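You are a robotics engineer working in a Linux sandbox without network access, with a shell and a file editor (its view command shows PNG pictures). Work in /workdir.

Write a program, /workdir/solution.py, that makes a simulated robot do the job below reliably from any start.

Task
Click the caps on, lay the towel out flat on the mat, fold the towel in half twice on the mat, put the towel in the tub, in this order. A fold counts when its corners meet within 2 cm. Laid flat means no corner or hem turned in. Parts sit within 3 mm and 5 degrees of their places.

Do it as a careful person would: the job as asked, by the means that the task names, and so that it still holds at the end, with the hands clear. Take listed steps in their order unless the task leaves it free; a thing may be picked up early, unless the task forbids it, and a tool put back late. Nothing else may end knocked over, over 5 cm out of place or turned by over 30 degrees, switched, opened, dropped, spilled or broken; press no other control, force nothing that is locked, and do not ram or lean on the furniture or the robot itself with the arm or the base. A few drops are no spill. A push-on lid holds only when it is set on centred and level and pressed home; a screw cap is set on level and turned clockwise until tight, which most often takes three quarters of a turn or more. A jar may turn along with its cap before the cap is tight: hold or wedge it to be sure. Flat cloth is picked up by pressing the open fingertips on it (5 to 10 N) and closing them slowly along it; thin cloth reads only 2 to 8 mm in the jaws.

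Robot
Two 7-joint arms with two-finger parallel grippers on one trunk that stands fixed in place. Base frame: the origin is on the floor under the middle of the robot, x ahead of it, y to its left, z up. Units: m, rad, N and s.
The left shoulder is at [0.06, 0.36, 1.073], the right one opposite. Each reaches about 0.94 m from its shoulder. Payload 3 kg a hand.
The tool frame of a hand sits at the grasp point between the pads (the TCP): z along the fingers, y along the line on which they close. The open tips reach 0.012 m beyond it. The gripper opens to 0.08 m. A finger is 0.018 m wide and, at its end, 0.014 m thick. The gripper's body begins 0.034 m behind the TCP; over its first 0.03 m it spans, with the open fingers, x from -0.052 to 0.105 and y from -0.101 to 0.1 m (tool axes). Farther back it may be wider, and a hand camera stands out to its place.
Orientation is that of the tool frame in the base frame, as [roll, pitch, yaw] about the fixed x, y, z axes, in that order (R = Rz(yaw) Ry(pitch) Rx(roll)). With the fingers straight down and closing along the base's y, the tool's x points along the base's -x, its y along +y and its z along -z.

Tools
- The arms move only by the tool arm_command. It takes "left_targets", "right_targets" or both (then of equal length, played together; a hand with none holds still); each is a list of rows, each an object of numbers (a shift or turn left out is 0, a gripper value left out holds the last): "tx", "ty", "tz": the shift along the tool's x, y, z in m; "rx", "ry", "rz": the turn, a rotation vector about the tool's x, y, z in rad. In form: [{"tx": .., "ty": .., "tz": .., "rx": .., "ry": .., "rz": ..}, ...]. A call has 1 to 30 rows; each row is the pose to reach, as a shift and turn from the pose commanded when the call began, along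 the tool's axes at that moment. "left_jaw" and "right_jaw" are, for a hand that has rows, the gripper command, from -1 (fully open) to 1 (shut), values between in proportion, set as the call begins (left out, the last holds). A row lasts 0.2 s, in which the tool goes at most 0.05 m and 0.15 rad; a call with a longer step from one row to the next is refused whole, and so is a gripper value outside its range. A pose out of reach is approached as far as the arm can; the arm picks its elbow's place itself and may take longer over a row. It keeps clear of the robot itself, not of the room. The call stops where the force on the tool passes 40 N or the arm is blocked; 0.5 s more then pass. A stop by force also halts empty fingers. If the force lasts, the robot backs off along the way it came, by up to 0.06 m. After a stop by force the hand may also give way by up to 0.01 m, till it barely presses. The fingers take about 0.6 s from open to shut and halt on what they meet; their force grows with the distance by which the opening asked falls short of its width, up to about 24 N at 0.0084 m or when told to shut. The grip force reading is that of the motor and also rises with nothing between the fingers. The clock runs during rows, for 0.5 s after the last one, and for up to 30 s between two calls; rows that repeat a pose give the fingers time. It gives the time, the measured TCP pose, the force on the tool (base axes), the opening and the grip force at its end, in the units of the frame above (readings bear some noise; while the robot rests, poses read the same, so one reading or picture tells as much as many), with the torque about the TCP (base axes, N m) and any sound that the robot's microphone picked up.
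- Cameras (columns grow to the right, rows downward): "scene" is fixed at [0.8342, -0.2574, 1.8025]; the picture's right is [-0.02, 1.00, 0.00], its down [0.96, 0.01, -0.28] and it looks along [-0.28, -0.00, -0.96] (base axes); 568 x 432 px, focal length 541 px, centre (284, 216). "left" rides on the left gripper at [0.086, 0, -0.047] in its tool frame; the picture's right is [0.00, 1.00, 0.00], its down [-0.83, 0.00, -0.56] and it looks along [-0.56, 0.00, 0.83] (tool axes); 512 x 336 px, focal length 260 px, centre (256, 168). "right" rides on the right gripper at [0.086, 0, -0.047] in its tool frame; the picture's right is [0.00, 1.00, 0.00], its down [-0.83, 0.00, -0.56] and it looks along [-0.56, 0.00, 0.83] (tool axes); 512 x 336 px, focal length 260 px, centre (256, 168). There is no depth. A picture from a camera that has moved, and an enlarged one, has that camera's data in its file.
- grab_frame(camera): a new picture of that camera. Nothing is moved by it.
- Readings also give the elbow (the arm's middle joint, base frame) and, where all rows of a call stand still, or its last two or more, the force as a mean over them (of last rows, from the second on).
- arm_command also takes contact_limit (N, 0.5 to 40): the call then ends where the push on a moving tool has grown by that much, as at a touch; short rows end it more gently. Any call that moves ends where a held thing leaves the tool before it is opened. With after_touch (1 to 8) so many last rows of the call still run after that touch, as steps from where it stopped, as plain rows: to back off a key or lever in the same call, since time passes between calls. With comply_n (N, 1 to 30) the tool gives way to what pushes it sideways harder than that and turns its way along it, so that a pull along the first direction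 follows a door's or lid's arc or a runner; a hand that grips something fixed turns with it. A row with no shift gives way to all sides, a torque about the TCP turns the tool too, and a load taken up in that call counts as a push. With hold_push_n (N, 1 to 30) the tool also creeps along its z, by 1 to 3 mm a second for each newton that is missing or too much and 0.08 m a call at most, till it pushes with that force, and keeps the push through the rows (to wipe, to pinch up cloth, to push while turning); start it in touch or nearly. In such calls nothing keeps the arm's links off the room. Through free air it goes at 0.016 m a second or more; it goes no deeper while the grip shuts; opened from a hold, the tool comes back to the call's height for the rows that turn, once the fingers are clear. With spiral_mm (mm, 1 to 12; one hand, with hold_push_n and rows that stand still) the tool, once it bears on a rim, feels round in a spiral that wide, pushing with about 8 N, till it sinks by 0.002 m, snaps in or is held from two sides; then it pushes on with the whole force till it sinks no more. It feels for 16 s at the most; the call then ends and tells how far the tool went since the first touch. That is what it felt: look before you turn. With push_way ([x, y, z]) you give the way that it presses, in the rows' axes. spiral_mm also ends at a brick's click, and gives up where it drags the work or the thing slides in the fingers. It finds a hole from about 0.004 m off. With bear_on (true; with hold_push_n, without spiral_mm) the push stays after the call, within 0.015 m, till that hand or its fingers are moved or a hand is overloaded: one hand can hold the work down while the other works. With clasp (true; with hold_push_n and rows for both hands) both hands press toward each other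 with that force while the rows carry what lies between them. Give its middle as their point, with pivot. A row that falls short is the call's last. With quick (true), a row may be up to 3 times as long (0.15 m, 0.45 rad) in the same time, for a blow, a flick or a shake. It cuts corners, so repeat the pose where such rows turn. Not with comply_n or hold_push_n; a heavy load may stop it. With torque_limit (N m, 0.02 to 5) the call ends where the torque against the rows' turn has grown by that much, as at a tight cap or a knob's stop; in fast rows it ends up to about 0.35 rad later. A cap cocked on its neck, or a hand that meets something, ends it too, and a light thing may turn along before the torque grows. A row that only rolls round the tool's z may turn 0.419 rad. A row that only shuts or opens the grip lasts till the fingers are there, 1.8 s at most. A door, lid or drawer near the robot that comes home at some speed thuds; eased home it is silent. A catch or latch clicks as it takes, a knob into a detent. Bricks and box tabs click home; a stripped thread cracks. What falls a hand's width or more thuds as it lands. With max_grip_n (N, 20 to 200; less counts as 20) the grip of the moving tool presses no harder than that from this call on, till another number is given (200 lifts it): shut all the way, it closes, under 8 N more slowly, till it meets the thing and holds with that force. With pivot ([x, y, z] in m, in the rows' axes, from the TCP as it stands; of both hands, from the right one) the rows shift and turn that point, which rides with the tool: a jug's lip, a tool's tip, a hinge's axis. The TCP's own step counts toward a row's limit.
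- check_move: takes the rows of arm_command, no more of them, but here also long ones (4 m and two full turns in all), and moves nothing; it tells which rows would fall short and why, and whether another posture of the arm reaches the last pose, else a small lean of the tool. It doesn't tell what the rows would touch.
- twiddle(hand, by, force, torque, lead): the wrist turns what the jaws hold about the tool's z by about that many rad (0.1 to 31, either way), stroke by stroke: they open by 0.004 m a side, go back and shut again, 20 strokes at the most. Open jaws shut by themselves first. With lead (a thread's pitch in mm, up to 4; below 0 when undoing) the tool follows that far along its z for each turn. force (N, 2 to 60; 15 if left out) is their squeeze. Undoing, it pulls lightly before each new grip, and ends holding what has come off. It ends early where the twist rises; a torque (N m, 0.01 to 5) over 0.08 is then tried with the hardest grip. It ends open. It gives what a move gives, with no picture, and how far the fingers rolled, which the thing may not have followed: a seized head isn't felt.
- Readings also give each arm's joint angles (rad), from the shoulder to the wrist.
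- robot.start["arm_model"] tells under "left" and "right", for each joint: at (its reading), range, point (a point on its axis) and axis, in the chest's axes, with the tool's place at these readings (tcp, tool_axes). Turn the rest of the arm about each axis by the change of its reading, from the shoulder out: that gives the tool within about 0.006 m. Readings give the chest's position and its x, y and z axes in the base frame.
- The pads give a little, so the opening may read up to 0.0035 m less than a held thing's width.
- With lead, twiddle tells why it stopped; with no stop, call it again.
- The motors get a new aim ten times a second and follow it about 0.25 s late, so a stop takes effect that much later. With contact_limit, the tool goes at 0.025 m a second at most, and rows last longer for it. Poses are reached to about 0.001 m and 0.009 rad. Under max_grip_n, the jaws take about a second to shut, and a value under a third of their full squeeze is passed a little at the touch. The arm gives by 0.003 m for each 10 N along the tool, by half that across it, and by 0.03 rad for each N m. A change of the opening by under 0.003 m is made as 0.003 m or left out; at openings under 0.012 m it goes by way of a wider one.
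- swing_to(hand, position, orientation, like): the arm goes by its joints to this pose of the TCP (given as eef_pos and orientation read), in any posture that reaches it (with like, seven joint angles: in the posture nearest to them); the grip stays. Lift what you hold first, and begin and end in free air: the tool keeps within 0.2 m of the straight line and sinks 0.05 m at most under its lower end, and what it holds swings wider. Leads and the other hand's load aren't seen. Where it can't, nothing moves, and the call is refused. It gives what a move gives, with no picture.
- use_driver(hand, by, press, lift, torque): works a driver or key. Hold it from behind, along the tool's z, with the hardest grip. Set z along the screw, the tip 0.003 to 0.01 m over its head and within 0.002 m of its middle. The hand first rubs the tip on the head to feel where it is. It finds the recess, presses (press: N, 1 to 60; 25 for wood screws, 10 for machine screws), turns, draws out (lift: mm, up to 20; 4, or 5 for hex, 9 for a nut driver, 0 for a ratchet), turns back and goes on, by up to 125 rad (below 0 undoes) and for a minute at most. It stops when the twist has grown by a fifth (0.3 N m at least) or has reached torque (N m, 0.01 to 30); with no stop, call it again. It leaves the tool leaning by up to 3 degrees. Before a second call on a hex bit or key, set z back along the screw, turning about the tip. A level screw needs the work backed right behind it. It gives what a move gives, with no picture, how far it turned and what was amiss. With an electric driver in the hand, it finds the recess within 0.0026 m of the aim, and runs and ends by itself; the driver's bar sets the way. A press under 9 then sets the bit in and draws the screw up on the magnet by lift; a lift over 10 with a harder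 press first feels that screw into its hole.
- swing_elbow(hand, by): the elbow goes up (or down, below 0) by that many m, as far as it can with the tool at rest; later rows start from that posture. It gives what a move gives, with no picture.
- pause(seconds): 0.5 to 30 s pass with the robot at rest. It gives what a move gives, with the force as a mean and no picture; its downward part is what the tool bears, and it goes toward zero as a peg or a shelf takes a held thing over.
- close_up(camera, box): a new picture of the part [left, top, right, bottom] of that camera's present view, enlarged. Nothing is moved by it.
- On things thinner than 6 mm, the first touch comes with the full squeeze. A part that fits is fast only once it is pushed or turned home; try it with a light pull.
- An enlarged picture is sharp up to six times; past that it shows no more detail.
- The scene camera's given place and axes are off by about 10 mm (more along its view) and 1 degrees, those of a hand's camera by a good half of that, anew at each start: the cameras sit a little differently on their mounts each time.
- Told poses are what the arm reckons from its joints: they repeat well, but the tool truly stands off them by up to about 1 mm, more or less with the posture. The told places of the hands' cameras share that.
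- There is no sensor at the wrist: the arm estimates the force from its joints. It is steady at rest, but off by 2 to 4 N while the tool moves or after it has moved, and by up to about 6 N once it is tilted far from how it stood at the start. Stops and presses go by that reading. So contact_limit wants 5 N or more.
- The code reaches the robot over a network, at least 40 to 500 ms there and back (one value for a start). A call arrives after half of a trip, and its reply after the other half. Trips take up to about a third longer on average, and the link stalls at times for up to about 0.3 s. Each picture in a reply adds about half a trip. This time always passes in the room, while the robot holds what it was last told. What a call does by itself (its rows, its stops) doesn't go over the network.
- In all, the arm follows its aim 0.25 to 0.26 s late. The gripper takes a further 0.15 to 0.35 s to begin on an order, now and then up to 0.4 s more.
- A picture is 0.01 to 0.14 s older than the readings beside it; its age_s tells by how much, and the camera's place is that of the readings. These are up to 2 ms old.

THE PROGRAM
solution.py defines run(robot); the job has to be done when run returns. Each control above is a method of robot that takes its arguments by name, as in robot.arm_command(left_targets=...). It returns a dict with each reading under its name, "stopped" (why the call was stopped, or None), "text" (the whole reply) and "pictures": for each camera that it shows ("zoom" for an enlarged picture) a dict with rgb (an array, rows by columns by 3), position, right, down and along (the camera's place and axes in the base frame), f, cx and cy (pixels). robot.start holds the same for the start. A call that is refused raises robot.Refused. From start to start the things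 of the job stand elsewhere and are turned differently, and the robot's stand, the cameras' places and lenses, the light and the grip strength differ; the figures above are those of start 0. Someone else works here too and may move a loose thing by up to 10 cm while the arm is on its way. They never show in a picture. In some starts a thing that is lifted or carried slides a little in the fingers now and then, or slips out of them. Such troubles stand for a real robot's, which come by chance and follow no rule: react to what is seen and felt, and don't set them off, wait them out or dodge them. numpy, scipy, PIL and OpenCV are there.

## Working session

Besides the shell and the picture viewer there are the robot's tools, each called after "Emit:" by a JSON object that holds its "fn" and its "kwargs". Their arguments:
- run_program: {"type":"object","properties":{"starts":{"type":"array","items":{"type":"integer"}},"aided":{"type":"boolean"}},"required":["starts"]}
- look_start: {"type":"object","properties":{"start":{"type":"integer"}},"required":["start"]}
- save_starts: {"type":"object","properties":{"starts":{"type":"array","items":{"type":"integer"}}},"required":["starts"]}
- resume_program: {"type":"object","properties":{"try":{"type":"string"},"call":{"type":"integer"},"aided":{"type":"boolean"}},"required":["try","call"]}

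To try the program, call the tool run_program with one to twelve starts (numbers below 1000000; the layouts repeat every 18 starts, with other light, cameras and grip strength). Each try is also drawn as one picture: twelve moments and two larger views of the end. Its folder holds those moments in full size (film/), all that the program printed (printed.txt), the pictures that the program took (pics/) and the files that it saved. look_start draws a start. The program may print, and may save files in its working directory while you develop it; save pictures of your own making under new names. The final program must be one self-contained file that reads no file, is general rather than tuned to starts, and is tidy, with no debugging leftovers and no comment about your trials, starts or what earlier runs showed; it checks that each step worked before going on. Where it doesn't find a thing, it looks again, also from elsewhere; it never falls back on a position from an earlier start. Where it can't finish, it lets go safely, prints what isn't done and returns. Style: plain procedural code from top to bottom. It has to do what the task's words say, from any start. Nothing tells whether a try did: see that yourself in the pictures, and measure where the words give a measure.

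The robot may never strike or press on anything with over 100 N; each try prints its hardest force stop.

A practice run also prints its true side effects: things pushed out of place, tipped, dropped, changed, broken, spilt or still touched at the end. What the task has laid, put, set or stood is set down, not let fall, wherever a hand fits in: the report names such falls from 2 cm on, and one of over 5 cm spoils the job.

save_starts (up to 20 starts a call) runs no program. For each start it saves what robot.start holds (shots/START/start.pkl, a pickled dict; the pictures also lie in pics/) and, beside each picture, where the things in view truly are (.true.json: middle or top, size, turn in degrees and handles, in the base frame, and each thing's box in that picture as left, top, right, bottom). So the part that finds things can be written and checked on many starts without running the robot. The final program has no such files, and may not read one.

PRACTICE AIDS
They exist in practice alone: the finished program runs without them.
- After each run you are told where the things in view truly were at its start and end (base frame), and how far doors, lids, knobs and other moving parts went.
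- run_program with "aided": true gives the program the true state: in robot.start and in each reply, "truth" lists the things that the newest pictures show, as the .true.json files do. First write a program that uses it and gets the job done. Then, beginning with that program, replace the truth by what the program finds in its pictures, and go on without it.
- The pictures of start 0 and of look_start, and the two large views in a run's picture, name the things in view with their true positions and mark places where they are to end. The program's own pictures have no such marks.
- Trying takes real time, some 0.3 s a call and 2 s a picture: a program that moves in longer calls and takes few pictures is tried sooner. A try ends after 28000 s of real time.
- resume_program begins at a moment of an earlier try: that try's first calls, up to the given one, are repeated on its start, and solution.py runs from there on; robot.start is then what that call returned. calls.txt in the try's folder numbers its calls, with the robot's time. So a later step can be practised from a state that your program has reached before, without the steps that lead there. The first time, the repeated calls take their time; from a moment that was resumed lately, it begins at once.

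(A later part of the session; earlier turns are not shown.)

```bash
cd /workdir && cat src/c_*.py
```

```text
# ---------------------------------------------------------------- seeing the towel and the tub

CELL = 0.001
TOWEL_SIDE = 0.29
DIAGONAL = 0.415
TUB_RIM = 0.79
TUB = np.array([[-0.1, 0.1, -0.1, -0.094, TUB_RIM], [-0.1, 0.1, 0.094, 0.1, TUB_RIM],
                [-0.1, -0.094, -0.1, 0.1, TUB_RIM], [0.094, 0.1, -0.1, 0.1, TUB_RIM]])


def red(view):
    """Where a picture shows the red of the towel."""
    r, g, b = channels(view)
    return (r - g > 0.28 * r + 4) & (g - b < 0.3 * (r - b) + 4)


def unhidden(view):
    """The pixels of a picture taken just now that no arm hides."""
    free = np.ones(view.rgb.shape[:2], np.uint8)
    for side in SIDES:
        centres, radii = arm_balls(side, joints_of(side)[None], opening(side))
        own = slice(-6, None) if side == view.camera else slice(None)
        for centre, radius in zip(centres[0, own], radii[own]):
            depth = (centre - view.eye) @ view.axes[:, 2]
            if depth > radius + 0.01:
                size = view.f * (radius * 1.3 + (0.003 if side == view.camera else 0.012)) / depth
                cv2.circle(free, np.int32(project(view, centre)), int(size), 0, -1)
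    return free


def bench_map(view, mask, z=MAT_TOP + 0.002):
    """A mask laid onto the bench: 1 where it holds, -1 where it does not, 0 where the bench is not seen."""
    plane = from_above(view, np.float32(mask * 2.0 - 1) * unhidden(view), W.mat + [-0.3, -0.3], (0.62, 0.86), z, CELL)
    return np.sign(plane)


def towel_in(maps, near=None):
    """From maps of the bench: the anticlockwise outline of the towel (its part near a point), and if all was seen."""
    cloth = np.uint8((np.max(maps, 0) > 0) & (np.min(maps, 0) >= 0))
    cloth[515:, :220] = 0       # the filter bell is red as well
    found = contours_of(cv2.morphologyEx(cloth, cv2.MORPH_OPEN, np.ones((3, 3))), 3000 if near is None else 300)
    if not found:
        return None, False
    if near is not None:
        found.sort(key=lambda cells: np.linalg.norm(W.mat - 0.3 + cells[:, ::-1] * CELL - near, axis=1).min())
    unseen = cv2.dilate(np.uint8(~np.any(maps, 0)), np.ones((7, 7)))
    ring = np.vstack([found[0], found[0][:1]])[:, ::-1] * CELL
    way = np.r_[0, np.cumsum(np.linalg.norm(np.diff(ring, axis=0), axis=1))]
    ring = np.stack([np.interp(np.arange(0, way[-1], CELL), way, column) for column in ring.T], 1)
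    if cv2.contourArea(np.float32(ring), True) < 0:
        ring = ring[::-1]
    return W.mat + [-0.3, -0.3] + ring, not unseen[found[0][:, 1], found[0][:, 0]].any()


def corners_of(outline):
    """The points of an outline, each with its way inward and how much it is like a flat corner (0 to 1)."""
    count = len(outline)
    ahead, behind = (np.roll(outline, way * 22, 0) - outline for way in (-1, 1))
    angles = np.arctan2(ahead[:, 0] * behind[:, 1] - ahead[:, 1] * behind[:, 0], (ahead * behind).sum(1)) % (2 * np.pi)
    corners = []
    for i in np.argsort(angles)[:np.sum(angles < 2.72)]:
        if all(abs(wrap(i - corner.index, count)) > 24 for corner in corners):
            (p, a, first), (q, b, second) = (line_through(outline[(i + way * np.arange(8, 45)) % count])
                                             for way in (1, -1))
            blunt = np.hypot((outline[i] - p) @ left_of(a), (outline[i] - q) @ left_of(b))
            flaws = np.array([a @ b / 0.2, max(first, second) / 0.0028, blunt / 0.007])
            square = np.exp(-flaws @ flaws)
            inward = unit(a + b) if square > 0.2 else unit(ahead[i] + behind[i])
            corners.append(SimpleNamespace(index=i, xy=outline[i], inward=inward, angle=angles[i], square=square))
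    return corners


def tucked_corners(outline):
    """Places where two hems head for a corner whose tip is turned under, the likeliest first."""
    count, found = len(outline), []
    runs = [line_through(outline[(i + np.arange(36)) % count]) for i in range(count)]
    for i, width in itertools.product(range(0, count, 2), range(24, 64, 4)):
        before, after = runs[(i - 36) % count], runs[(i + width) % count]
        if left_of(before[1]) @ after[1] > 0.8:
            fold, inward = outline[(i + np.arange(2, width - 2)) % count], unit(after[1] - before[1])
            middle, along, stray = line_through(fold)
            tucked = np.linalg.norm(fold - crossing(before, after), axis=1).min()
            flaws = np.array([before[1] @ after[1] / 0.3, max(before[2], after[2]) / 0.002, stray / 0.003,
                              along @ inward / 0.5])
            if tucked > 0.008 and flaws @ flaws < 2.6 and is_smooth(middle, 0.035):
                found.append(SimpleNamespace(xy=middle, inward=unit(inward + left_of(along)), tucked=tucked,
                                             flaw=flaws @ flaws))
    return sorted(found, key=lambda corner: corner.flaw)


def line_through(points):
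    """The middle and the direction of a run of points, and how far they stray from that line."""
    middle = points.mean(0)
    along = np.linalg.svd(points - middle, full_matrices=False)[2][0]
    return middle, along * np.sign(along @ (points[-1] - points[0])), abs((points - middle) @ left_of(along)).max()


def crossing(first, second):
    """The point where two lines meet."""
    (p, a, _), (q, b, _) = first, second
    return p + a * ((q - p) @ left_of(b)) / (a @ left_of(b) + 1e-9)


def frame_of(outline):
    """The four points where the straight sides of a roughly oblong outline would meet, anticlockwise."""
    box = cv2.boxPoints(cv2.minAreaRect(np.float32(outline))).astype(float)
    box = box[np.argsort([heading(point - box.mean(0)) for point in box])]
    for reach in (0.02, 0.005):
        lines = []
        for a, b in zip(box, np.roll(box, -1, 0)):
            part = (outline - a) @ (b - a) / ((b - a) @ (b - a))
            near = (abs(part - 0.5) < 0.36) & (abs((outline - a) @ left_of(unit(b - a))) < reach)
            lines.append(line_through(outline[near] if near.sum() > 20 else np.array([a, b])))
        box = np.array([crossing(lines[i - 1], lines[i]) for i in range(4)])
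    return box


def cover_of(outline):
    """The area within an outline, as a part of that of the flat towel."""
    return cv2.contourArea(np.float32(outline)) / TOWEL_SIDE ** 2


def towel_view(side):
    """The map of the towel in a new picture of a hand's camera; a wide view also tells if the manifold has moved."""
    W.view, known = look(side), W.things["manifold"]
    if side == "right" and W.view.eye[2] > TABLE + 0.25:
        find_ports(W.view)
        if np.linalg.norm(W.things["manifold"][0] - known[0]) < 0.012:
            W.things["manifold"] = known
    return bench_map(W.view, red(W.view))


def wrinkles_in(view, maps):
    """The points of the towel at which its shading changes sharply."""
    light = np.log(from_above(view, channels(view)[0], W.mat + [-0.3, -0.3], (0.62, 0.86), MAT_TOP + 0.002, CELL) + 1)
    inner = cv2.erode(np.uint8((maps[-1] > 0) & (np.min(maps, 0) >= 0)), np.ones((9, 9))) > 0
    slope = np.hypot(*np.gradient(cv2.GaussianBlur(light, (0, 0), 0.8)))
    return W.mat - 0.3 + CELL * np.argwhere(inner & (slope > 0.03))


def is_smooth(xy, radius):
    return np.sum(np.linalg.norm(W.wrinkles - xy, axis=1) < radius) < 25


def see_towel():
    """Look at the towel from two places or more, beginning where it was left; returns its outline."""
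    maps = []
    for turn in range(8):
        held = holds_cloth("left")
        side = "left" if W.towel[1] > W.mat[1] + 0.25 and not held else "right"
        aim = W.towel + [0.02, 0.08 * (-1) ** turn]
        aim = np.clip(aim, W.mat - [0.2, 0.15], W.mat + [0.15, 0.03 if held else 0.36])
        park(OTHER[side])
        travel(side, looking(side, aim, 0.0, 0.40 + 0.02 * (turn // 2), 0.3), 0.08)
        maps.append(towel_view(side))
        outline, whole = towel_in(maps)
        if outline is None:
            W.towel, maps = W.mat + [(0.1, 0.35), (0.0, 0.0), (-0.1, 0.3)][turn % 3], []
            continue
        W.towel = (outline.min(0) + outline.max(0)) / 2
        if held or len(maps) > (1 if whole else 3):
            W.wrinkles = wrinkles_in(W.view, maps)
            return outline
    raise Unfinished("the towel was not found")


def tub_in(view):
    """The tub's middle and turn, from the outline that its rim and its base make in a picture, or None."""
    r, g, b = channels(view)
    for pixels in contours_of((b - r > 0.25 * b + 4) & (b - g > 0.12 * b), 2000):
        levels = np.stack([on_plane(view, pixels[::3], z) for z in (TUB_RIM, TABLE)])

        def misfit(x):
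            return abs((levels - x[:2]) @ np.array([toward(x[2]), left_of(toward(x[2]))]).T).max(2).min(0) - 0.1

        middle, _, degrees = cv2.minAreaRect(np.float32(levels[0]))
        fit = least_squares(misfit, [*middle, np.radians(degrees)], loss="cauchy", f_scale=0.003)
        if np.mean(abs(fit.fun) < 0.005) > 0.6:
            return fit.x[:2], wrap(fit.x[2], np.pi / 2)
    return None


def see_tub():
    """Look for the tub, first from where the left hand parks; returns how far it has moved."""
    for aim in (None, (-0.1, 0.35), (0.1, 0.35), (-0.1, 0.15)):
        if aim:
            travel("left", looking("left", W.mat + aim, -np.pi / 2, 0.45, 0.5))
        else:
            park("left")
        tub = tub_in(look("left"))
        if tub:
            before, W.things["tub"] = W.things.get("tub", tub)[0], (*tub, TUB)
            say('tub', tub[0] - W.mat, tub[1], [np.array(t['centre'][:2]) - W.mat for t in thing('tub') if 'centre' in t])
            park("left")
            return np.linalg.norm(tub[0] - before)
    raise Unfinished("the tub was not found")


# ---------------------------------------------------------------- handling cloth

TOUCH = MAT_TOP + TIP + 0.0015  # height of the TCP with the fingertips on one layer of cloth
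BITE = 0.017                    # how far from a corner's tip the fingers take it
RIDGE = 0.047                   # the opening with which they pinch up an even ridge


def middle_yaw(side, xy):
    """The turn of the hand at a place that leaves the wrist as far to go either way."""
    return heading(xy - SHOULDER[side][:2]) + 0.78 * INWARD[side]


def in_yaw_range(side, xy, yaw):
    """The same turn of the hand, as the angle that the wrist can make at a place."""
    return middle_yaw(side, xy) + wrap(yaw - middle_yaw(side, xy))


def holding_pose(side, xy, z, yaw, lean=(0.0, 0.0)):
    """A pose for a hand with cloth in it, turned and leaned as the arm needs to get there."""
    yaw = np.clip(yaw, middle_yaw(side, xy) - 2.45, middle_yaw(side, xy) + 2.45)
    return within_reach(side, pose_at(xy, z, yaw, lean))


def low_poses(side, xy, closing, turns, gap, shifts=((0.0, 0.0),), rise=0.0):
    """Poses with the fingertips on the cloth that close about along a line and have room to shift, the best first."""
    poses, costs, leans = [], [], (0.0, 0.1, -0.1, 0.2, -0.2, 0.4, -0.4, 0.6, -0.6, -0.8)
    for turn, half, lean in itertools.product(turns, (0.5, -0.5), leans):
        yaw = in_yaw_range(side, xy, heading(closing) + turn + half * np.pi)
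        leaning = lean * toward(yaw)
        poses.append(pose_at(xy - 0.004 * leaning, TOUCH + rise + 0.005 * abs(lean), yaw, leaning))
        costs.append(0.012 * abs(turn) + 0.008 * abs(lean) + 0.001 * abs(yaw - middle_yaw(side, xy)))
    space = np.min([room(side, poses + pose_at(shift, 0), gap) for shift in shifts], 0)
    best = []
    for i in np.argsort(costs - np.minimum(space, 0.006)):
        if space[i] > 0.001 and all(abs(poses[i][3] - pose[3]) > 0.1 for pose in best):
            best.append(poses[i])
    return best


def grips_at(side, corner, bite=BITE):
    """Ways to pinch a corner, the best first: a sharp one across its tip, any from its tip inward."""
    xy, grips = corner.xy + bite * corner.inward, []
    if corner.angle < 1.95:
        gap = min(0.08, 2 * (bite + 0.009) * np.tan(max(corner.angle, 1.4) / 2) + 0.01)
        grips += [SimpleNamespace(pose=pose, gap=gap, across=True, corner=corner)
                  for pose in low_poses(side, xy, left_of(corner.inward), (0.0, 0.2, -0.2, 0.4, -0.4), gap)]
    if not grips or corner.square < 0.2:
        grips += [SimpleNamespace(pose=pose, gap=2 * bite + 0.012, across=False, corner=corner)
                  for pose in low_poses(side, xy, corner.inward, (0.0, 0.35, -0.35, 0.7, -0.7), 2 * bite + 0.012)]
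    return grips


def top_grips(side, corner, inset=0.05):
    """Ways to pinch only the uppermost layer, some way in from a corner, the best first."""
    xy = corner.xy + inset * corner.inward
    poses = low_poses(side, xy, corner.inward, (0.0, 0.4, -0.4, 0.8, -0.8, 1.57), 0.048, rise=0.004)
    return [SimpleNamespace(pose=pose, gap=0.048, across=False, corner=corner) for pose in poses]


def hem_grips(side, xy, along):
    """Ways to pinch up a ridge across a hem, the best first."""
    return [SimpleNamespace(pose=pose, gap=RIDGE, corner=None) for pose in low_poses(side, xy, along, (0.0,), RIDGE)]


def touch_down(poses, force):
    """Lower the fingertips until they bear on what lies at poses ({side: pose}), and press with about that force."""
    for side, pose in poses.items():
        for limit in (5, 8):
            move({side: raised(pose, -0.008)}, step=0.003, contact_limit=limit)
            if pose_of(side)[2] < pose[2] + 0.0025:
                break
    move({side: raised(pose_of(side), -0.0003 * force) for side in poses})


def bear_down(poses, depth=0.0015):
    """Lower the fingertips a little below poses ({side: pose}); the arm's give makes the force."""
    move({side: raised(pose, 0.006) for side, pose in poses.items()}, step=0.01)
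    for less in (0.0, 0.0004, 0.0008):
        if not move({side: raised(pose, less - depth) for side, pose in poses.items()}, step=0.004):
            break


def slide_to(aims, depth):
    """Draw fingertips that bear on the cloth to aims ({side: pose}); after a stop by force they bear down again."""
    ways = {side: np.r_[aim[:2], pose_of(side)[2], aim[3:]] for side, aim in aims.items()}
    for less in (0.0, 0.0003, 0.0006, 0.0009):
        if not move(ways, step=0.004):
            break
        lows = {side: raised(aim, less - depth) for side, aim in aims.items()}
        ways = {side: [np.r_[pose_of(side)[:2], low[2:]], low] for side, low in lows.items()}


def set_jaws(sides, gap, rows=2, **options):
    """Bring the fingers to an opening; a stop by force halts them, so they are told again."""
    for _ in range(3):
        if not stand(sides, rows, gap, **options)["stopped"]:
            break


def pinch_ridges(grips, depth=0.0025, doubled=None):
    """With the hands above their grips ({side: grip}), pinch up the flat cloth; tells whether all of them hold it.

    The hand named by `doubled` has to get two layers.
    """
    move({side: raised(grip.pose, 0.02) for side, grip in grips.items()}, gaps=dict.fromkeys(grips, RIDGE), rest=2)
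    for deeper in (0.0, 0.001, 0.002):
        bear_down({side: grip.pose for side, grip in grips.items()}, depth + deeper)
< truncated lines 308-539 >
... (0.18, -0.138), (0.13, -0.165)]
    same, flipped = (away, back) if far else (back, away)
    return [SimpleNamespace(x=x, y=lane(), lean=lean, turned=turned, back=back, length=0.265, slack=0.01)
            for xs, turned, back in ((same, True, 1), (flipped, False, -1)) for x in xs for lean in (0.0, 0.45)]


def apart(poses):
    return np.linalg.norm(poses["left"][:3] - poses["right"][:3])


def stretch(length):
    """Draw the hands apart until the cloth between them, of about that length, is taut."""
    for limit in (5, 6, 7):
        here = {side: pose_of(side) for side in SIDES}
        if apart(here) < length - 0.027:
            more = (length - apart(here)) * unit(here["left"][:2] - here["right"][:2])
            move({side: here[side] - pose_at(INWARD[side] * more / 2, 0.0) for side in SIDES},
                 step=0.004, contact_limit=limit)


def hem_pairs(outline, corners, rather_far=False):
    """The best pairs of corners (for the left and the right hand) at the ends of a hem."""
    pairs = []
    for a, b in itertools.product([held_corner(outline)] if holds_cloth("left") else corners, corners):
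        span, angle = np.linalg.norm(a.xy - b.xy), abs(wrap(heading(a.xy - b.xy) - np.pi / 2))
        off = (outline - b.xy) @ left_of(unit(a.xy - b.xy))
        bulge, blunt = min(off.max(), -off.min()), max(a.angle, 1.7) + max(b.angle, 1.7) - 3.4
        if 0.2 + 0.04 * holds_cloth("left") < span < 0.315 and bulge < 0.03 and blunt < 0.9 and angle < 2.0:
            far = off.mean() > 0
            merit = a.square + b.square - 30 * max(abs(span - 0.288) - 0.012, 0.0) - 30 * bulge - blunt - 0.25 * angle
            merit += 0.8 * (far == rather_far and angle < 0.8)
            pairs.append(SimpleNamespace(left=a, right=b, far=far, merit=merit))
    return sorted(pairs, key=lambda pair: -pair.merit)[:3]


def held_corner(outline):
    held = pose_of("left")[:2]
    inward = unit(outline.mean(0) - held)
    return SimpleNamespace(xy=held - BITE * inward, inward=inward, angle=1.0, square=0.5)


def beside_corner(outline, corner):
    """Grips for the right hand on the far hem beside a corner: hung from there, the upper layer ends in a corner."""
    along = unit(corner.inward - left_of(corner.inward))
    for reach, inset in itertools.product((0.075, 0.065, 0.055), (0.02, 0.026)):
        xy = corner.xy + reach * along + inset * left_of(along)
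        tips = (tuple(xy + way * 0.032 * along) for way in (-1, 1))
        if min(cv2.pointPolygonTest(np.float32(outline), tip, True) for tip in tips) > 0.007:
            return hem_grips("right", xy, along)
    return []


def hang_by_two(options, styles, length=None):
    """Hang the towel from one of each hand's grips and draw it down onto the mat; tells whether the hands could try.

    Between two corners it is first stretched to their `length`. If it comes to lie doubled, the left hand holds on.
    """
    if holds_cloth("left"):
        pose = pose_of("left")
        options["left"] = [SimpleNamespace(pose=pose, corner=SimpleNamespace(inward=toward(pose[3] + W.twist["left"])))]
    plan = plan_hands(options, styles, two_hand_ways)
    say('pair', [len(o) for o in options.values()], plan and ([g.pose[3] for g in plan[0].values()], plan[1]['right'], plan[2]))
    if plan is None:
        return False
    grips, tucks, style = plan
    snap('two', W.view, None, [g.pose[:2] for g in grips.values()])
    park("right")
    if not ((holds_cloth("left") or pinch("left", grips["left"])) and pinch("right", grips["right"], tucks["right"])):
        return True
    W.towel, W.leading = W.mat + [0.0, style.y], int(style.x[1] > 0)
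    if not carry({side: way[1:5] for side, way in two_hand_ways(grips, style).items()}):
        return True
    if length and all(W.at_tip.values()):
        stretch(length)
    span, options = apart({side: pose_of(side) for side in SIDES}) - 0.002, []
    say('hang %.3f' % span)
    for style in [style] + styles:
        ways = {side: [pose_of(side)] + way[5:] for side, way in two_hand_ways(grips, style, span).items()}
        options.append((min(way_room(ways, {side: joints_of(side) for side in SIDES}), 0.001), ways))
        if options[-1][0] == 0.001:
            break
    space, ways = max(options, key=lambda option: option[0])
    if space < 0.001 or len(options) > 1: say('lay', space, style)
    if (carry({side: way[1] for side, way in ways.items()}, rest=3)
            and carry({side: way[2:] for side, way in ways.items()}, step=0.03)):
        let_go(*(SIDES if style.back else ["right"]))
    return True


def hang_by_hem(pair):
    options = {"left": [] if holds_cloth("left") else grips_at("left", pair.left),
               "right": grips_at("right", pair.right)}
    return hang_by_two(options, hem_styles(pair.far), 0.3)


def named(frame):
    """The corners of an oblong, as {side: (near, far)}."""
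    near_right, far_right, far_left, near_left = np.roll(frame, -np.argmin(frame.sum(1)), 0)
    return {"left": np.array([near_left, far_left]), "right": np.array([near_right, far_right])}


def draw_apart(outline, left, right, inward, spare):
    """Flatten the two corners of a diagonal between spreading fingertips and draw them apart until it is taut.

    A corner whose tip might turn under is drawn inward by its entry in `inward`, and the other one the further out.
    Otherwise the diagonal is brought toward the mat's middle, by its slack and by `spare` more.
    """
    line, options = unit(left - right), {}
    slack = max(DIAGONAL - np.linalg.norm(left - right), 0.0) / 2 + 0.002
    centring = np.clip((W.mat + [-0.01, lane()] - (left + right) / 2) @ line, -slack - spare, slack + spare)
    if max(inward):
        centring = (slack + max(inward)) * (1 if inward[1] > inward[0] else -1)
    for side, corner, out in (("left", left, line), ("right", right, -line)):
        tip = outline[np.argmin(np.linalg.norm(outline - corner - 0.03 * out, axis=1))]
        shift = centring * line + slack * out
        options[side] = (spreads_at(side, tip - 0.036 * out, shift, 0.018 * out)
                         + presses_at(side, tip - 0.05 * out, shift))
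    return stroke(options, 0.0015)


def missing_tip(outline, corner):
    """How much is missing of the tip that an outline should have near a corner of its frame."""
    distances = np.linalg.norm(outline - corner, axis=1)
    if distances.min() < 0.025 and any(tip.angle < 1.94 and np.linalg.norm(tip.xy - corner) < 0.045
                                       for tip in corners_of(outline)):
        return 0.0
    first, second = (line_through(outline[(distances.argmin() + way * np.arange(12, 45)) % len(outline)])
                     for way in (1, -1))
    if distances.min() > 0.012 or abs(first[1] @ second[1]) > 0.4:
        return distances.min()
    return min(np.linalg.norm(outline - crossing(first, second), axis=1).min(), distances.min() + 0.008)


def flatness(outline):
    """An outline's frame and cover, and how far its sides, corners and hems are from those of the flat towel."""
    ends = named(frame_of(outline))
    frame = np.stack([ends[side] for side in SIDES])
    sides = np.concatenate([np.linalg.norm(np.diff(frame, axis=axis), axis=-1).ravel() for axis in (0, 1)])
    ring = np.float32(frame.reshape(4, 2)[[0, 1, 3, 2]])
    say('SEEN %.3f' % cover_of(outline), (sides * 1000).round(), np.round([1000 * missing_tip(outline, c) for c in frame.reshape(4, 2)]), 'bow %.1f' % (1000 * max(abs(cv2.pointPolygonTest(ring, point, True)) for point in outline[::4].tolist())), 'off %d' % (1000 * abs(frame - W.mat).max()))
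    return SimpleNamespace(frame=frame, cover=cover_of(outline), off=abs(frame - W.mat).max(),
                           sides=abs(sides - TOWEL_SIDE - 0.003).max(),
                           tips=np.array([[missing_tip(outline, corner) for corner in row] for row in frame]),
                           hems=max(abs(cv2.pointPolygonTest(ring, point, True)) for point in outline[::4].tolist()))


def mend_corner(outline, seen):
    """Unroll the corner of which most is missing and draw its tip out again; tells whether the hands could.

    The first stroke, begun just beyond a tip that is turned under, bares it. The second lays any tip flat.
    """
    corner, missing = seen.frame.reshape(4, 2)[seen.tips.argmax()], seen.tips.max()
    inward, edge = unit(seen.frame.mean((0, 1)) - corner), outline[np.linalg.norm(outline - corner, axis=1).argmin()]
    snap('unroll', W.view, None, [edge]); say('unroll', missing); own('before')
    if not slide(edge + (max(missing, 0.014) + 0.012) * inward, (2 * missing + 0.012) * inward):
        return False
    outline = see_towel()
    tip = outline[np.argmin(np.where(abs((outline - edge) @ left_of(inward)) < 0.02, outline @ inward, np.inf))]
    snap('drawout', W.view, None, [tip, corner]); own('unrolled')
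    return slide(tip + max(0.009, missing / 2) * inward, edge - missing * inward - tip)


def smooth_out(outline):
    """Draw the diagonals of a spread towel taut in turn while that helps; returns its outline and if it lies flat."""
    flaws, k, mends = [], None, 0
    while True:
        seen = flatness(outline)
        if seen.cover < 0.8 or seen.sides > (0.065 if mends else 0.045) or seen.tips.max() > 0.08 or seen.off > 0.22:
            return outline, False
        if seen.tips.max() > (0.008 if len(flaws) > 1 else 0.02):
            if mends > 2 or not mend_corner(outline, seen):
                return outline, False
            outline, flaws, k, mends = see_towel(), flaws and [np.inf], None, mends + 1
            own('mended')
            continue
        snap('flat', W.view, outline, seen.frame.reshape(-1, 2))
        doubt = 0.6 + 0.2 * max(len(flaws), 2)      # a size that no stroke changes may be an error of the cameras
        flaws.append(max((1.02 - seen.cover) / 0.03 / doubt, seen.sides / 0.011 / doubt, seen.tips.max() / 0.008,
                         seen.hems / 0.01, (seen.off - 0.172 - lane() / 3) / 0.012 / doubt))
        if len(flaws) > 2 and flaws[-1] < 1:
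            return outline, True
        if len(flaws) > 7 or (len(flaws) > 3 and flaws[-1] > min(flaws[:-2]) - 0.1):
            return outline, False
        inward = np.where(seen.tips > 0.008, 2 * seen.tips, 0.0)
        if len(flaws) < 3:
            inward[:, W.leading] = np.maximum(inward[:, W.leading], 0.007)
        lefts, rights = seen.frame
        k = int(np.argmin(np.linalg.norm(lefts - rights[::-1], axis=1))) if k is None else 1 - k
        spare = 0.018 * (seen.off > 0.178)
        if not draw_apart(outline, lefts[k], rights[1 - k], (inward[0, k], inward[1, 1 - k]), spare):
            return outline, False
        outline = see_towel()


def next_hang(outline, last):
    """With one corner of the towel in the left hand, take the next step toward a hem; returns its name, or None."""
    corners, held = corners_of(outline), pose_of("left")[:2]
    pairs, tail = hem_pairs(outline, corners), max(corners, key=lambda corner: np.linalg.norm(corner.xy - held))
    say('tail', np.linalg.norm(tail.xy - held), tail.square, cover_of(outline), len(pairs))
    if last == "tips":      # two corners lie on each other: the upper one is pushed back
        apexes = ({"right": presses_at("right", pair.right.xy + 0.025 * pair.right.inward, 0.065 * pair.right.inward)}
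                  for pair in pairs)
        snap('apex', W.view, outline)
        return "bared" if any(stroke(options, -0.0005) for options in apexes) else None
    if any(hang_by_hem(pair) for pair in pairs
           if last != "one" or (pair.right.square > 0.3 and cover_of(outline) > 0.55)):
        return "hem"
    if last != "one" or np.linalg.norm(tail.xy - held) < 0.335:
        return None
    ends = [tail]
    if tail.square <= 0.1:
        ends = [SimpleNamespace(xy=end.xy - end.tucked * end.inward, inward=end.inward)
                for end in tucked_corners(outline) if np.linalg.norm(end.xy - tail.xy) < 0.04]
    if any(hang_by_two({"right": beside_corner(outline, end)}, doubling_styles(0.2)) for end in ends[:1]):
        return "aslant"
    return "tips" if hang_by_two({"right": grips_at("right", tail)}, doubling_styles(0.235), 0.41) else None


def likely_corners(outline, last):
    """The outline's points, first those likeliest to be corners of the towel, and whether one may be a clean corner.

    That is the far end of a towel drawn out by one hand. In a heap it is a square corner without wrinkles.
    """
    corners = corners_of(outline)
    if last == "one":
        corners.sort(key=lambda corner: -np.sqrt(corner.square) - 20 * np.linalg.norm(corner.xy - W.head))
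        return corners, True
    if not any(corner.square > 0.3 and is_smooth(corner.xy, 0.04) for corner in corners):
        for tucked in tucked_corners(outline)[:1]:
            return sorted(corners, key=lambda corner: np.linalg.norm(corner.xy - tucked.xy)), False
    return sorted(corners, key=lambda corner: 0.2 * abs(corner.angle - 1.57) - np.sqrt(corner.square)
                  - 0.5 * is_smooth(corner.xy, 0.04) - 4 * np.linalg.norm(corner.xy - W.towel)), True


def spread_towel(last):
    """Lay the towel out flat on the mat; returns its corners.

    Hung by one corner and drawn out, it ends in the opposite one. Hung from there too and laid down doubled, it shows
    a third corner, and so it can be hung by a hem. `last` names the way in which it was last hung.
    """
    strays = holds = hems = widest = 0
    while W.now["t"] < W.deadline:
        outline = see_towel()
        if holds_cloth("left"):
            step, holds = next_hang(outline, last) if holds < 5 else None, holds + 1
            if step is None:
                snap('letgo', W.view, outline)
                let_go("left")
            last, strays = step or last, strays + (step is None)
            say('did', step)
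            continue
        outline, flat = smooth_out(outline)
        if flat:
            own('FLAT')
            return named(frame_of(outline))
        cover = cover_of(outline)
        holds, hems, widest = 0, hems + (1 if cover > widest + 0.03 else 2), max(widest, cover)
        pairs = hem_pairs(outline, corners_of(outline), last == "hem" and cover < 0.88 and not W.leading)
        if cover > 0.55 and hems < 7 and any(map(hang_by_hem, pairs)):
            last = "hem"
        else:
            hang_by_one(*likely_corners(outline, last), top_grips if strays % 3 == 2 else grips_at)
            last, hems, widest = "one", 0, 0
        say('did', last)
    raise Unfinished("the towel could not be laid out flat")


def shake_out():
    """Undo folds: hang the towel from its uppermost layer, far enough from the hems to leave the corners uncreased."""
    outline = see_towel()
    if cover_of(outline) < 0.62:
        corners = sorted(corners_of(outline), key=lambda corner: corner.xy.sum())
        hang_by_one(corners, False, lambda side, corner: top_grips(side, corner, 0.085))
```

```bash
cd /workdir && sed -n 300,545p src/c_cloth.py
```

```text
def pinch_ridges(grips, depth=0.0025, doubled=None):
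    """With the hands above their grips ({side: grip}), pinch up the flat cloth; tells whether all of them hold it.

    The hand named by `doubled` has to get two layers.
    """
    move({side: raised(grip.pose, 0.02) for side, grip in grips.items()}, gaps=dict.fromkeys(grips, RIDGE), rest=2)
    for deeper in (0.0, 0.001, 0.002):
        bear_down({side: grip.pose for side, grip in grips.items()}, depth + deeper)
        set_jaws(grips, 0.0, max_grip_n=20)
        for side in grips: show('ridge %.1f' % (1000 * (depth + deeper)), side)
        grips = {side: grip for side, grip in grips.items()
                 if not holds_cloth(side) or (side == doubled and opening(side) < 0.0028)}
        if not grips:
            return True
        set_jaws(grips, RIDGE, 3)
    move({side: raised(grip.pose, 0.04) for side, grip in grips.items()})
    return False


def pinch(side, grip, tuck=0.0):
    """Press the open fingertips down at a corner or a hem and close them; tells whether they hold cloth."""
    corner = grip.corner
    travel(side, grip.pose, grip.gap, 0.86, tuck, 0.05)
    if corner is None:
        return pinch_ridges({side: grip})
    for deeper in (0.0, 0.004, 0.008):
        outline, _ = towel_in([towel_view(side)], corner.xy)
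        if outline is None or np.linalg.norm(outline - corner.xy, axis=1).min() > 0.03:
            return False
        shifts = [seen.xy - corner.xy for seen in corners_of(outline) if seen.inward @ corner.inward > 0.7]
        shift = min([shift for shift in shifts if np.linalg.norm(shift) < 0.025] or [np.zeros(2)], key=np.linalg.norm)
        aims = grip.pose + np.outer([1.0, 0.6, 0.3, 0.0], [*(shift + deeper * corner.inward), 0, 0, 0, 0])
        aim = aims[np.argmax(room(side, aims, grip.gap, tuck=tuck) > -0.002)]
        move({side: raised(aim, 0.012)}, gaps={side: grip.gap + 2.5 * deeper})
        if grip.across and deeper < 0.008:
            touch_down({side: aim}, 0)
            set_jaws([side], 0.0, 3, max_grip_n=20)
        else:
            touch_down({side: aim}, 6)
            stand([side], 3, 0.0, hold_push_n=7, push_way=(-measured(side)[1][2]).tolist(), max_grip_n=20)
        show('pinch %s %s %d lean%.1f' % ('X' if grip.across else 'R', (shift * 1000).round(), deeper * 1000, np.linalg.norm(aim[4:])), side)
        if opening(side) > 0.004:
            stand([side], 3, 0.0)
        if holds_cloth(side):
            grip.pose, W.twist[side] = aim, heading(corner.inward) - aim[3]
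            W.at_tip[side] = np.linalg.norm(aim[:2] - corner.xy - shift) < 0.035
            move({side: raised(aim, 0.006)})
            return True
        move({side: raised(grip.pose, 0.05)}, gaps={side: grip.gap})
    return False


def let_go(*sides):
    set_jaws(sides, 0.04)
    move({side: raised(pose_of(side), 0.04) for side in sides}, step=0.03)


def plan_hands(options, styles, ways_of):
    """One of each hand's grips, the elbows' tucks and the first style for which the arms have room, or None."""
    choices, resting = [], {side: joints_of(side) for side in SIDES}
    ranks = sorted(itertools.product(*(range(len(grips)) for grips in options.values())), key=sum)
    for choice, tucks in itertools.product(ranks, ({"left": 0.0, "right": 0.0}, {"left": 0.0, "right": 0.12})):
        grips = {side: options[side][i] for side, i in zip(options, choice)}
        starts = {side: posture(side, grip.pose, tucks[side])[0][0] for side, grip in grips.items()}
        if room_between({**resting, **starts})[0] > 0.005:
            choices.append((grips, tucks, starts))
        if len(choices) == 8:
            break
    for style in styles:
        for grips, tucks, starts in choices:
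            if way_room(ways_of(grips, style), starts) > 0.001:
                return grips, tucks, style
    return None


def go_above(grips, tucks, above=0.035):
    """Take the hands to just above their grips ({side: grip}), the left one first."""
    if "left" in grips:
        park("right")
    for side, grip in grips.items():
        travel(side, grip.pose, grip.gap, 0.85, tucks[side], above)


def presses_at(side, xy, shift, rise=0.0):
    """Ways to press on the cloth with the fingers shut and to shift it."""
    turns = (0.0, 0.4, -0.4, 0.8, -0.8, 1.2, -1.2, 1.57)
    poses = low_poses(side, xy, left_of(shift), turns, 0.0, [(0.0, 0.0), shift], rise)
    return [SimpleNamespace(pose=pose, gap=0.0, shift=pose_at(shift, 0.0)) for pose in poses]


def spreads_at(side, xy, shift, out):
    """Ways to spread a corner between the fingertips, shift it, and spread it again further out."""
    poses = low_poses(side, xy, left_of(out), (0.0, 0.2, -0.2, 0.4, -0.4), 0.04, [(0.0, 0.0), shift, shift + out])
    return [SimpleNamespace(pose=pose, gap=0.016, shift=pose_at(shift, 0.0), out=pose_at(out, 0.0)) for pose in poses]


def stroke(options, depth):
    """Press or spread the cloth with hands ({side: ways to do it}) and shift it; tells whether they could."""
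    plan = plan_hands(options, [None],
                      lambda grips, _: {side: [grip.pose, grip.pose + grip.shift] for side, grip in grips.items()})
    if plan is None:
        say('NO STROKE', [len(o) for o in options.values()])
        return False
    grips, tucks, _ = plan
    spreading = {side: grip for side, grip in grips.items() if grip.gap}
    go_above(grips, tucks)
    bear_down({side: grip.pose for side, grip in grips.items()}, depth)
    if spreading:
        set_jaws(spreading, 0.04, max_grip_n=20)
    slide_to({side: grip.pose + grip.shift for side, grip in grips.items()}, depth)
    say('stroke', *['%s y%.1f l%.1f g%d s%d F%s' % (side[0], g.pose[3], np.linalg.norm(g.pose[4:]), 1000 * g.gap, 1000 * np.linalg.norm(g.shift), np.round(W.now[side + '_contact_force'])) for side, g in grips.items()])
    if spreading:
        tips = {side: grip.pose + grip.shift + grip.out for side, grip in spreading.items()}
        move({side: raised(pose_of(side), 0.025) for side in spreading})
        move({side: raised(pose, 0.025) for side, pose in tips.items()}, gaps=dict.fromkeys(tips, 0.014), rest=2)
        bear_down(tips, depth)
        set_jaws(tips, 0.036)
    move({side: raised(pose_of(side), 0.05) for side in grips})
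    return True


def slide(xy, shift):
    """Press on the cloth with the hand on that side, or else with the other, and shift it; tells whether one could."""
    for side in SIDES if xy[1] > W.mat[1] else SIDES[::-1]:
        park(OTHER[side])
        if stroke({side: presses_at(side, xy, shift)}, 0.0015):
            return True
    return False


def put_down(sides):
    """Lower what hands hold onto the mat and let go of it."""
    places = {side: W.mat + [-0.05, 0.03 - 0.11 * INWARD[side]] for side in sides}
    high = {side: raised(pose_of(side), max(0.86 - pose_of(side)[2], 0.0)) for side in sides}
    move({side: [pose, *(within_reach(side, pose_at(places[side], z, pose[3])) for z in (pose[2], 0.79))]
          for side, pose in high.items()})
    move({side: raised(pose_of(side), -0.032) for side in sides}, step=0.005, contact_limit=6)
    let_go(*sides)


def carry(ways, **options):
    """Move hands that hold the towel; if that fails, put down what they still hold. Tells whether it worked."""
    start = {side: pose_of(side) for side in ways}
    for _ in range(3):          # fingertips that still bear on the bench may stop the call at once
        stopped = move(ways, **options)
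        if not stopped or any(np.linalg.norm(pose_of(side)[:3] - start[side][:3]) > 0.012 for side in ways):
            break
    if not stopped and all(map(holds_cloth, ways)):
        return True
    say('CARRY FAILED', W.now['stopped'])
    put_down(list(ways))
    W.towel = W.mat
    return False


def laying(first, last, length):
    """Points (xy, z, part of the way) on which a hand draws cloth that hangs by a length out on the bench."""
    return [(first + gone * (last - first), TOUCH + 0.008 + left * length, 1 - left)
            for gone, left in ((0.0, 1.0), (0.38, 0.7), (0.64, 0.35), (0.88, 0.05), (1.0, 0.0))]


# ---------------------------------------------------------------- spreading the towel

def lane():
    """How far to the left of the mat's middle the towel lies clear of the manifold and within the left hand's reach."""
    middle, yaw, _ = W.things["manifold"]
    edge = middle[1] + 0.075 * abs(np.sin(yaw)) + 0.02 * abs(np.cos(yaw))
    beyond = np.linalg.norm(W.mat + [0.13, 0.145] - SHOULDER["left"][:2]) - 0.85
    return float(np.clip(max(edge + 0.008 + TOWEL_SIDE / 2 - W.mat[1], beyond), 0.0, 0.033))


def one_hand_way(side, grip, first, last):
    """From a grip up till the towel hangs over `first` (to the fifth pose), and down onto the bench toward `last`."""
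    pose, turn = grip.pose, wrap(heading(last - first) - heading(-grip.corner.inward))
    yaw = in_yaw_range(side, last, pose[3] + turn)
    steps = [(pose[:2] + 0.03 * unit(W.towel - pose[:2]), 0.82, pose[3]), (W.towel, 1.0, (pose[3] + yaw) / 2),
             (W.towel, 1.16, yaw), (first, 1.16, yaw)] + [(xy, z, yaw) for xy, z, _ in laying(first, last, 0.38)]
    return [pose] + [holding_pose(side, *step) for step in steps]


def hang_by_one(corners, keep, grips_of):
    """Hang the towel from the first corner that can be had and draw it out; the left hand may `keep` its hold."""
    lines = W.mat + [((-0.14, -0.09), (0.12, 0.27)), ((-0.12, -0.02), (0.13, 0.33)), ((-0.02, -0.03), (0.12, 0.38)),
                     ((0.12, 0.28), (-0.14, -0.07))]
    for corner, side in itertools.product(corners, SIDES):
        park(OTHER[side])
        grips = sorted(grips_of(side, corner)[:6], key=lambda grip: np.cos(grip.pose[3] - heading(corner.inward)) < 0)
        for line, grip in itertools.product(lines, grips):
            way = one_hand_way(side, grip, *line)
            if way_room({side: way}, {side: posture(side, grip.pose)[0][0]}) > 0.001:
                snap('one', W.view, None, [corner.xy])
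                if not pinch(side, grip):
                    break
                if carry({side: way[1:5]}, rest=3) and carry({side: way[5:]}, step=0.035):
                    W.towel, W.head = line.mean(0), line[1]
                    if not keep or side == "right" or line[1, 1] < line[0, 1]:
                        let_go(side)
                return


def two_hand_ways(grips, style, span=None):
    """From two grips up till the towel hangs between the hands (to the fifth pose), and down onto the mat."""
    left, right = (grips[side].pose[:2] for side in SIDES)
    angle, middle, ways = wrap(heading(left - right) - np.pi / 2), (left + right) / 2, {}
    first, last = (W.mat + [x, style.y] for x in style.x)
    top, span = TOUCH + style.length + 0.04, span or np.linalg.norm(left - right) + style.slack
    for side, grip in grips.items():
        out, squared = -INWARD[side], grip.pose[3] - angle
        hanging = squared + wrap(np.pi / 2 - squared, np.pi)
        hung, turn = hanging, style.back * (squared - hanging)
        if style.turned:        # a hem hangs straight where the corner's tip points the way that it is drawn
            twist = heading(grip.corner.inward) - grip.pose[3]
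            hung += wrap(heading(first - last) - twist + wrap(twist, np.pi / 2) - hanging)
            turn = INWARD[side] * np.sign(first[0] - last[0]) * np.pi / 4
        steps = [(middle, 0.81, 0.0, 0), *((middle + part * (W.mat + [0.0, style.y] - middle), z, part, 1)
                                           for part, z in ((0.33, 0.95), (0.67, top), (1.0, top + 0.01)))]
        half = np.linalg.norm(left - right) / 2 - style.slack
        steps = [(xy + out * half * toward(np.pi / 2 + angle * (1 - part)), z,
                  grip.pose[3] + part * (hanging - grip.pose[3]), (0, -out * style.lean * leaning))
                 for xy, z, part, leaning in steps]
        steps += [(xy + [0, out * (span - style.turned * (0.019 - 0.012 * part ** 3)) / 2], z,
                   hung + part ** 3 * turn, (0, -out * style.lean * (1 - part)))
                  for xy, z, part in [(first, top, 0.0)] + laying(first, last, style.length)]
        if style.turned and last[0] > first[0]:       # a step back rolls the hem out from under the towel
            xy, z, yaw, lean = steps[-1]
            steps.append((xy - [0.028, 0.0], z, yaw, lean))
        ways[side] = [grip.pose] + [holding_pose(side, *step) for step in steps]
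    return ways


def doubling_styles(length):
    """Ways to draw the towel onto the mat when it hangs doubled, by some length."""
    return [SimpleNamespace(x=x, y=y, lean=lean, turned=False, back=0, length=length, slack=0.0)
            for x, y in (((-0.1, 0.14), 0.08), ((-0.12, 0.11), 0.07), ((-0.12, 0.12), 0.1), ((-0.12, 0.11), 0.05))
            for lean in (0.0, 0.45)]


def hem_styles(far):
    """Ways to draw the towel onto the mat when it hangs by its far or near hem, first those that keep its face up."""
    away, back = [(-0.19, 0.13), (-0.2, 0.12), (-0.17, 0.125)], [(0.165, -0.155), (0.18, -0.138), (0.13, -0.165)]
    same, flipped = (away, back) if far else (back, away)
    return [SimpleNamespace(x=x, y=lane(), lean=lean, turned=turned, back=back, length=0.265, slack=0.01)
            for xs, turned, back in ((same, True, 1), (flipped, False, -1)) for x in xs for lean in (0.0, 0.45)]


def apart(poses):
```

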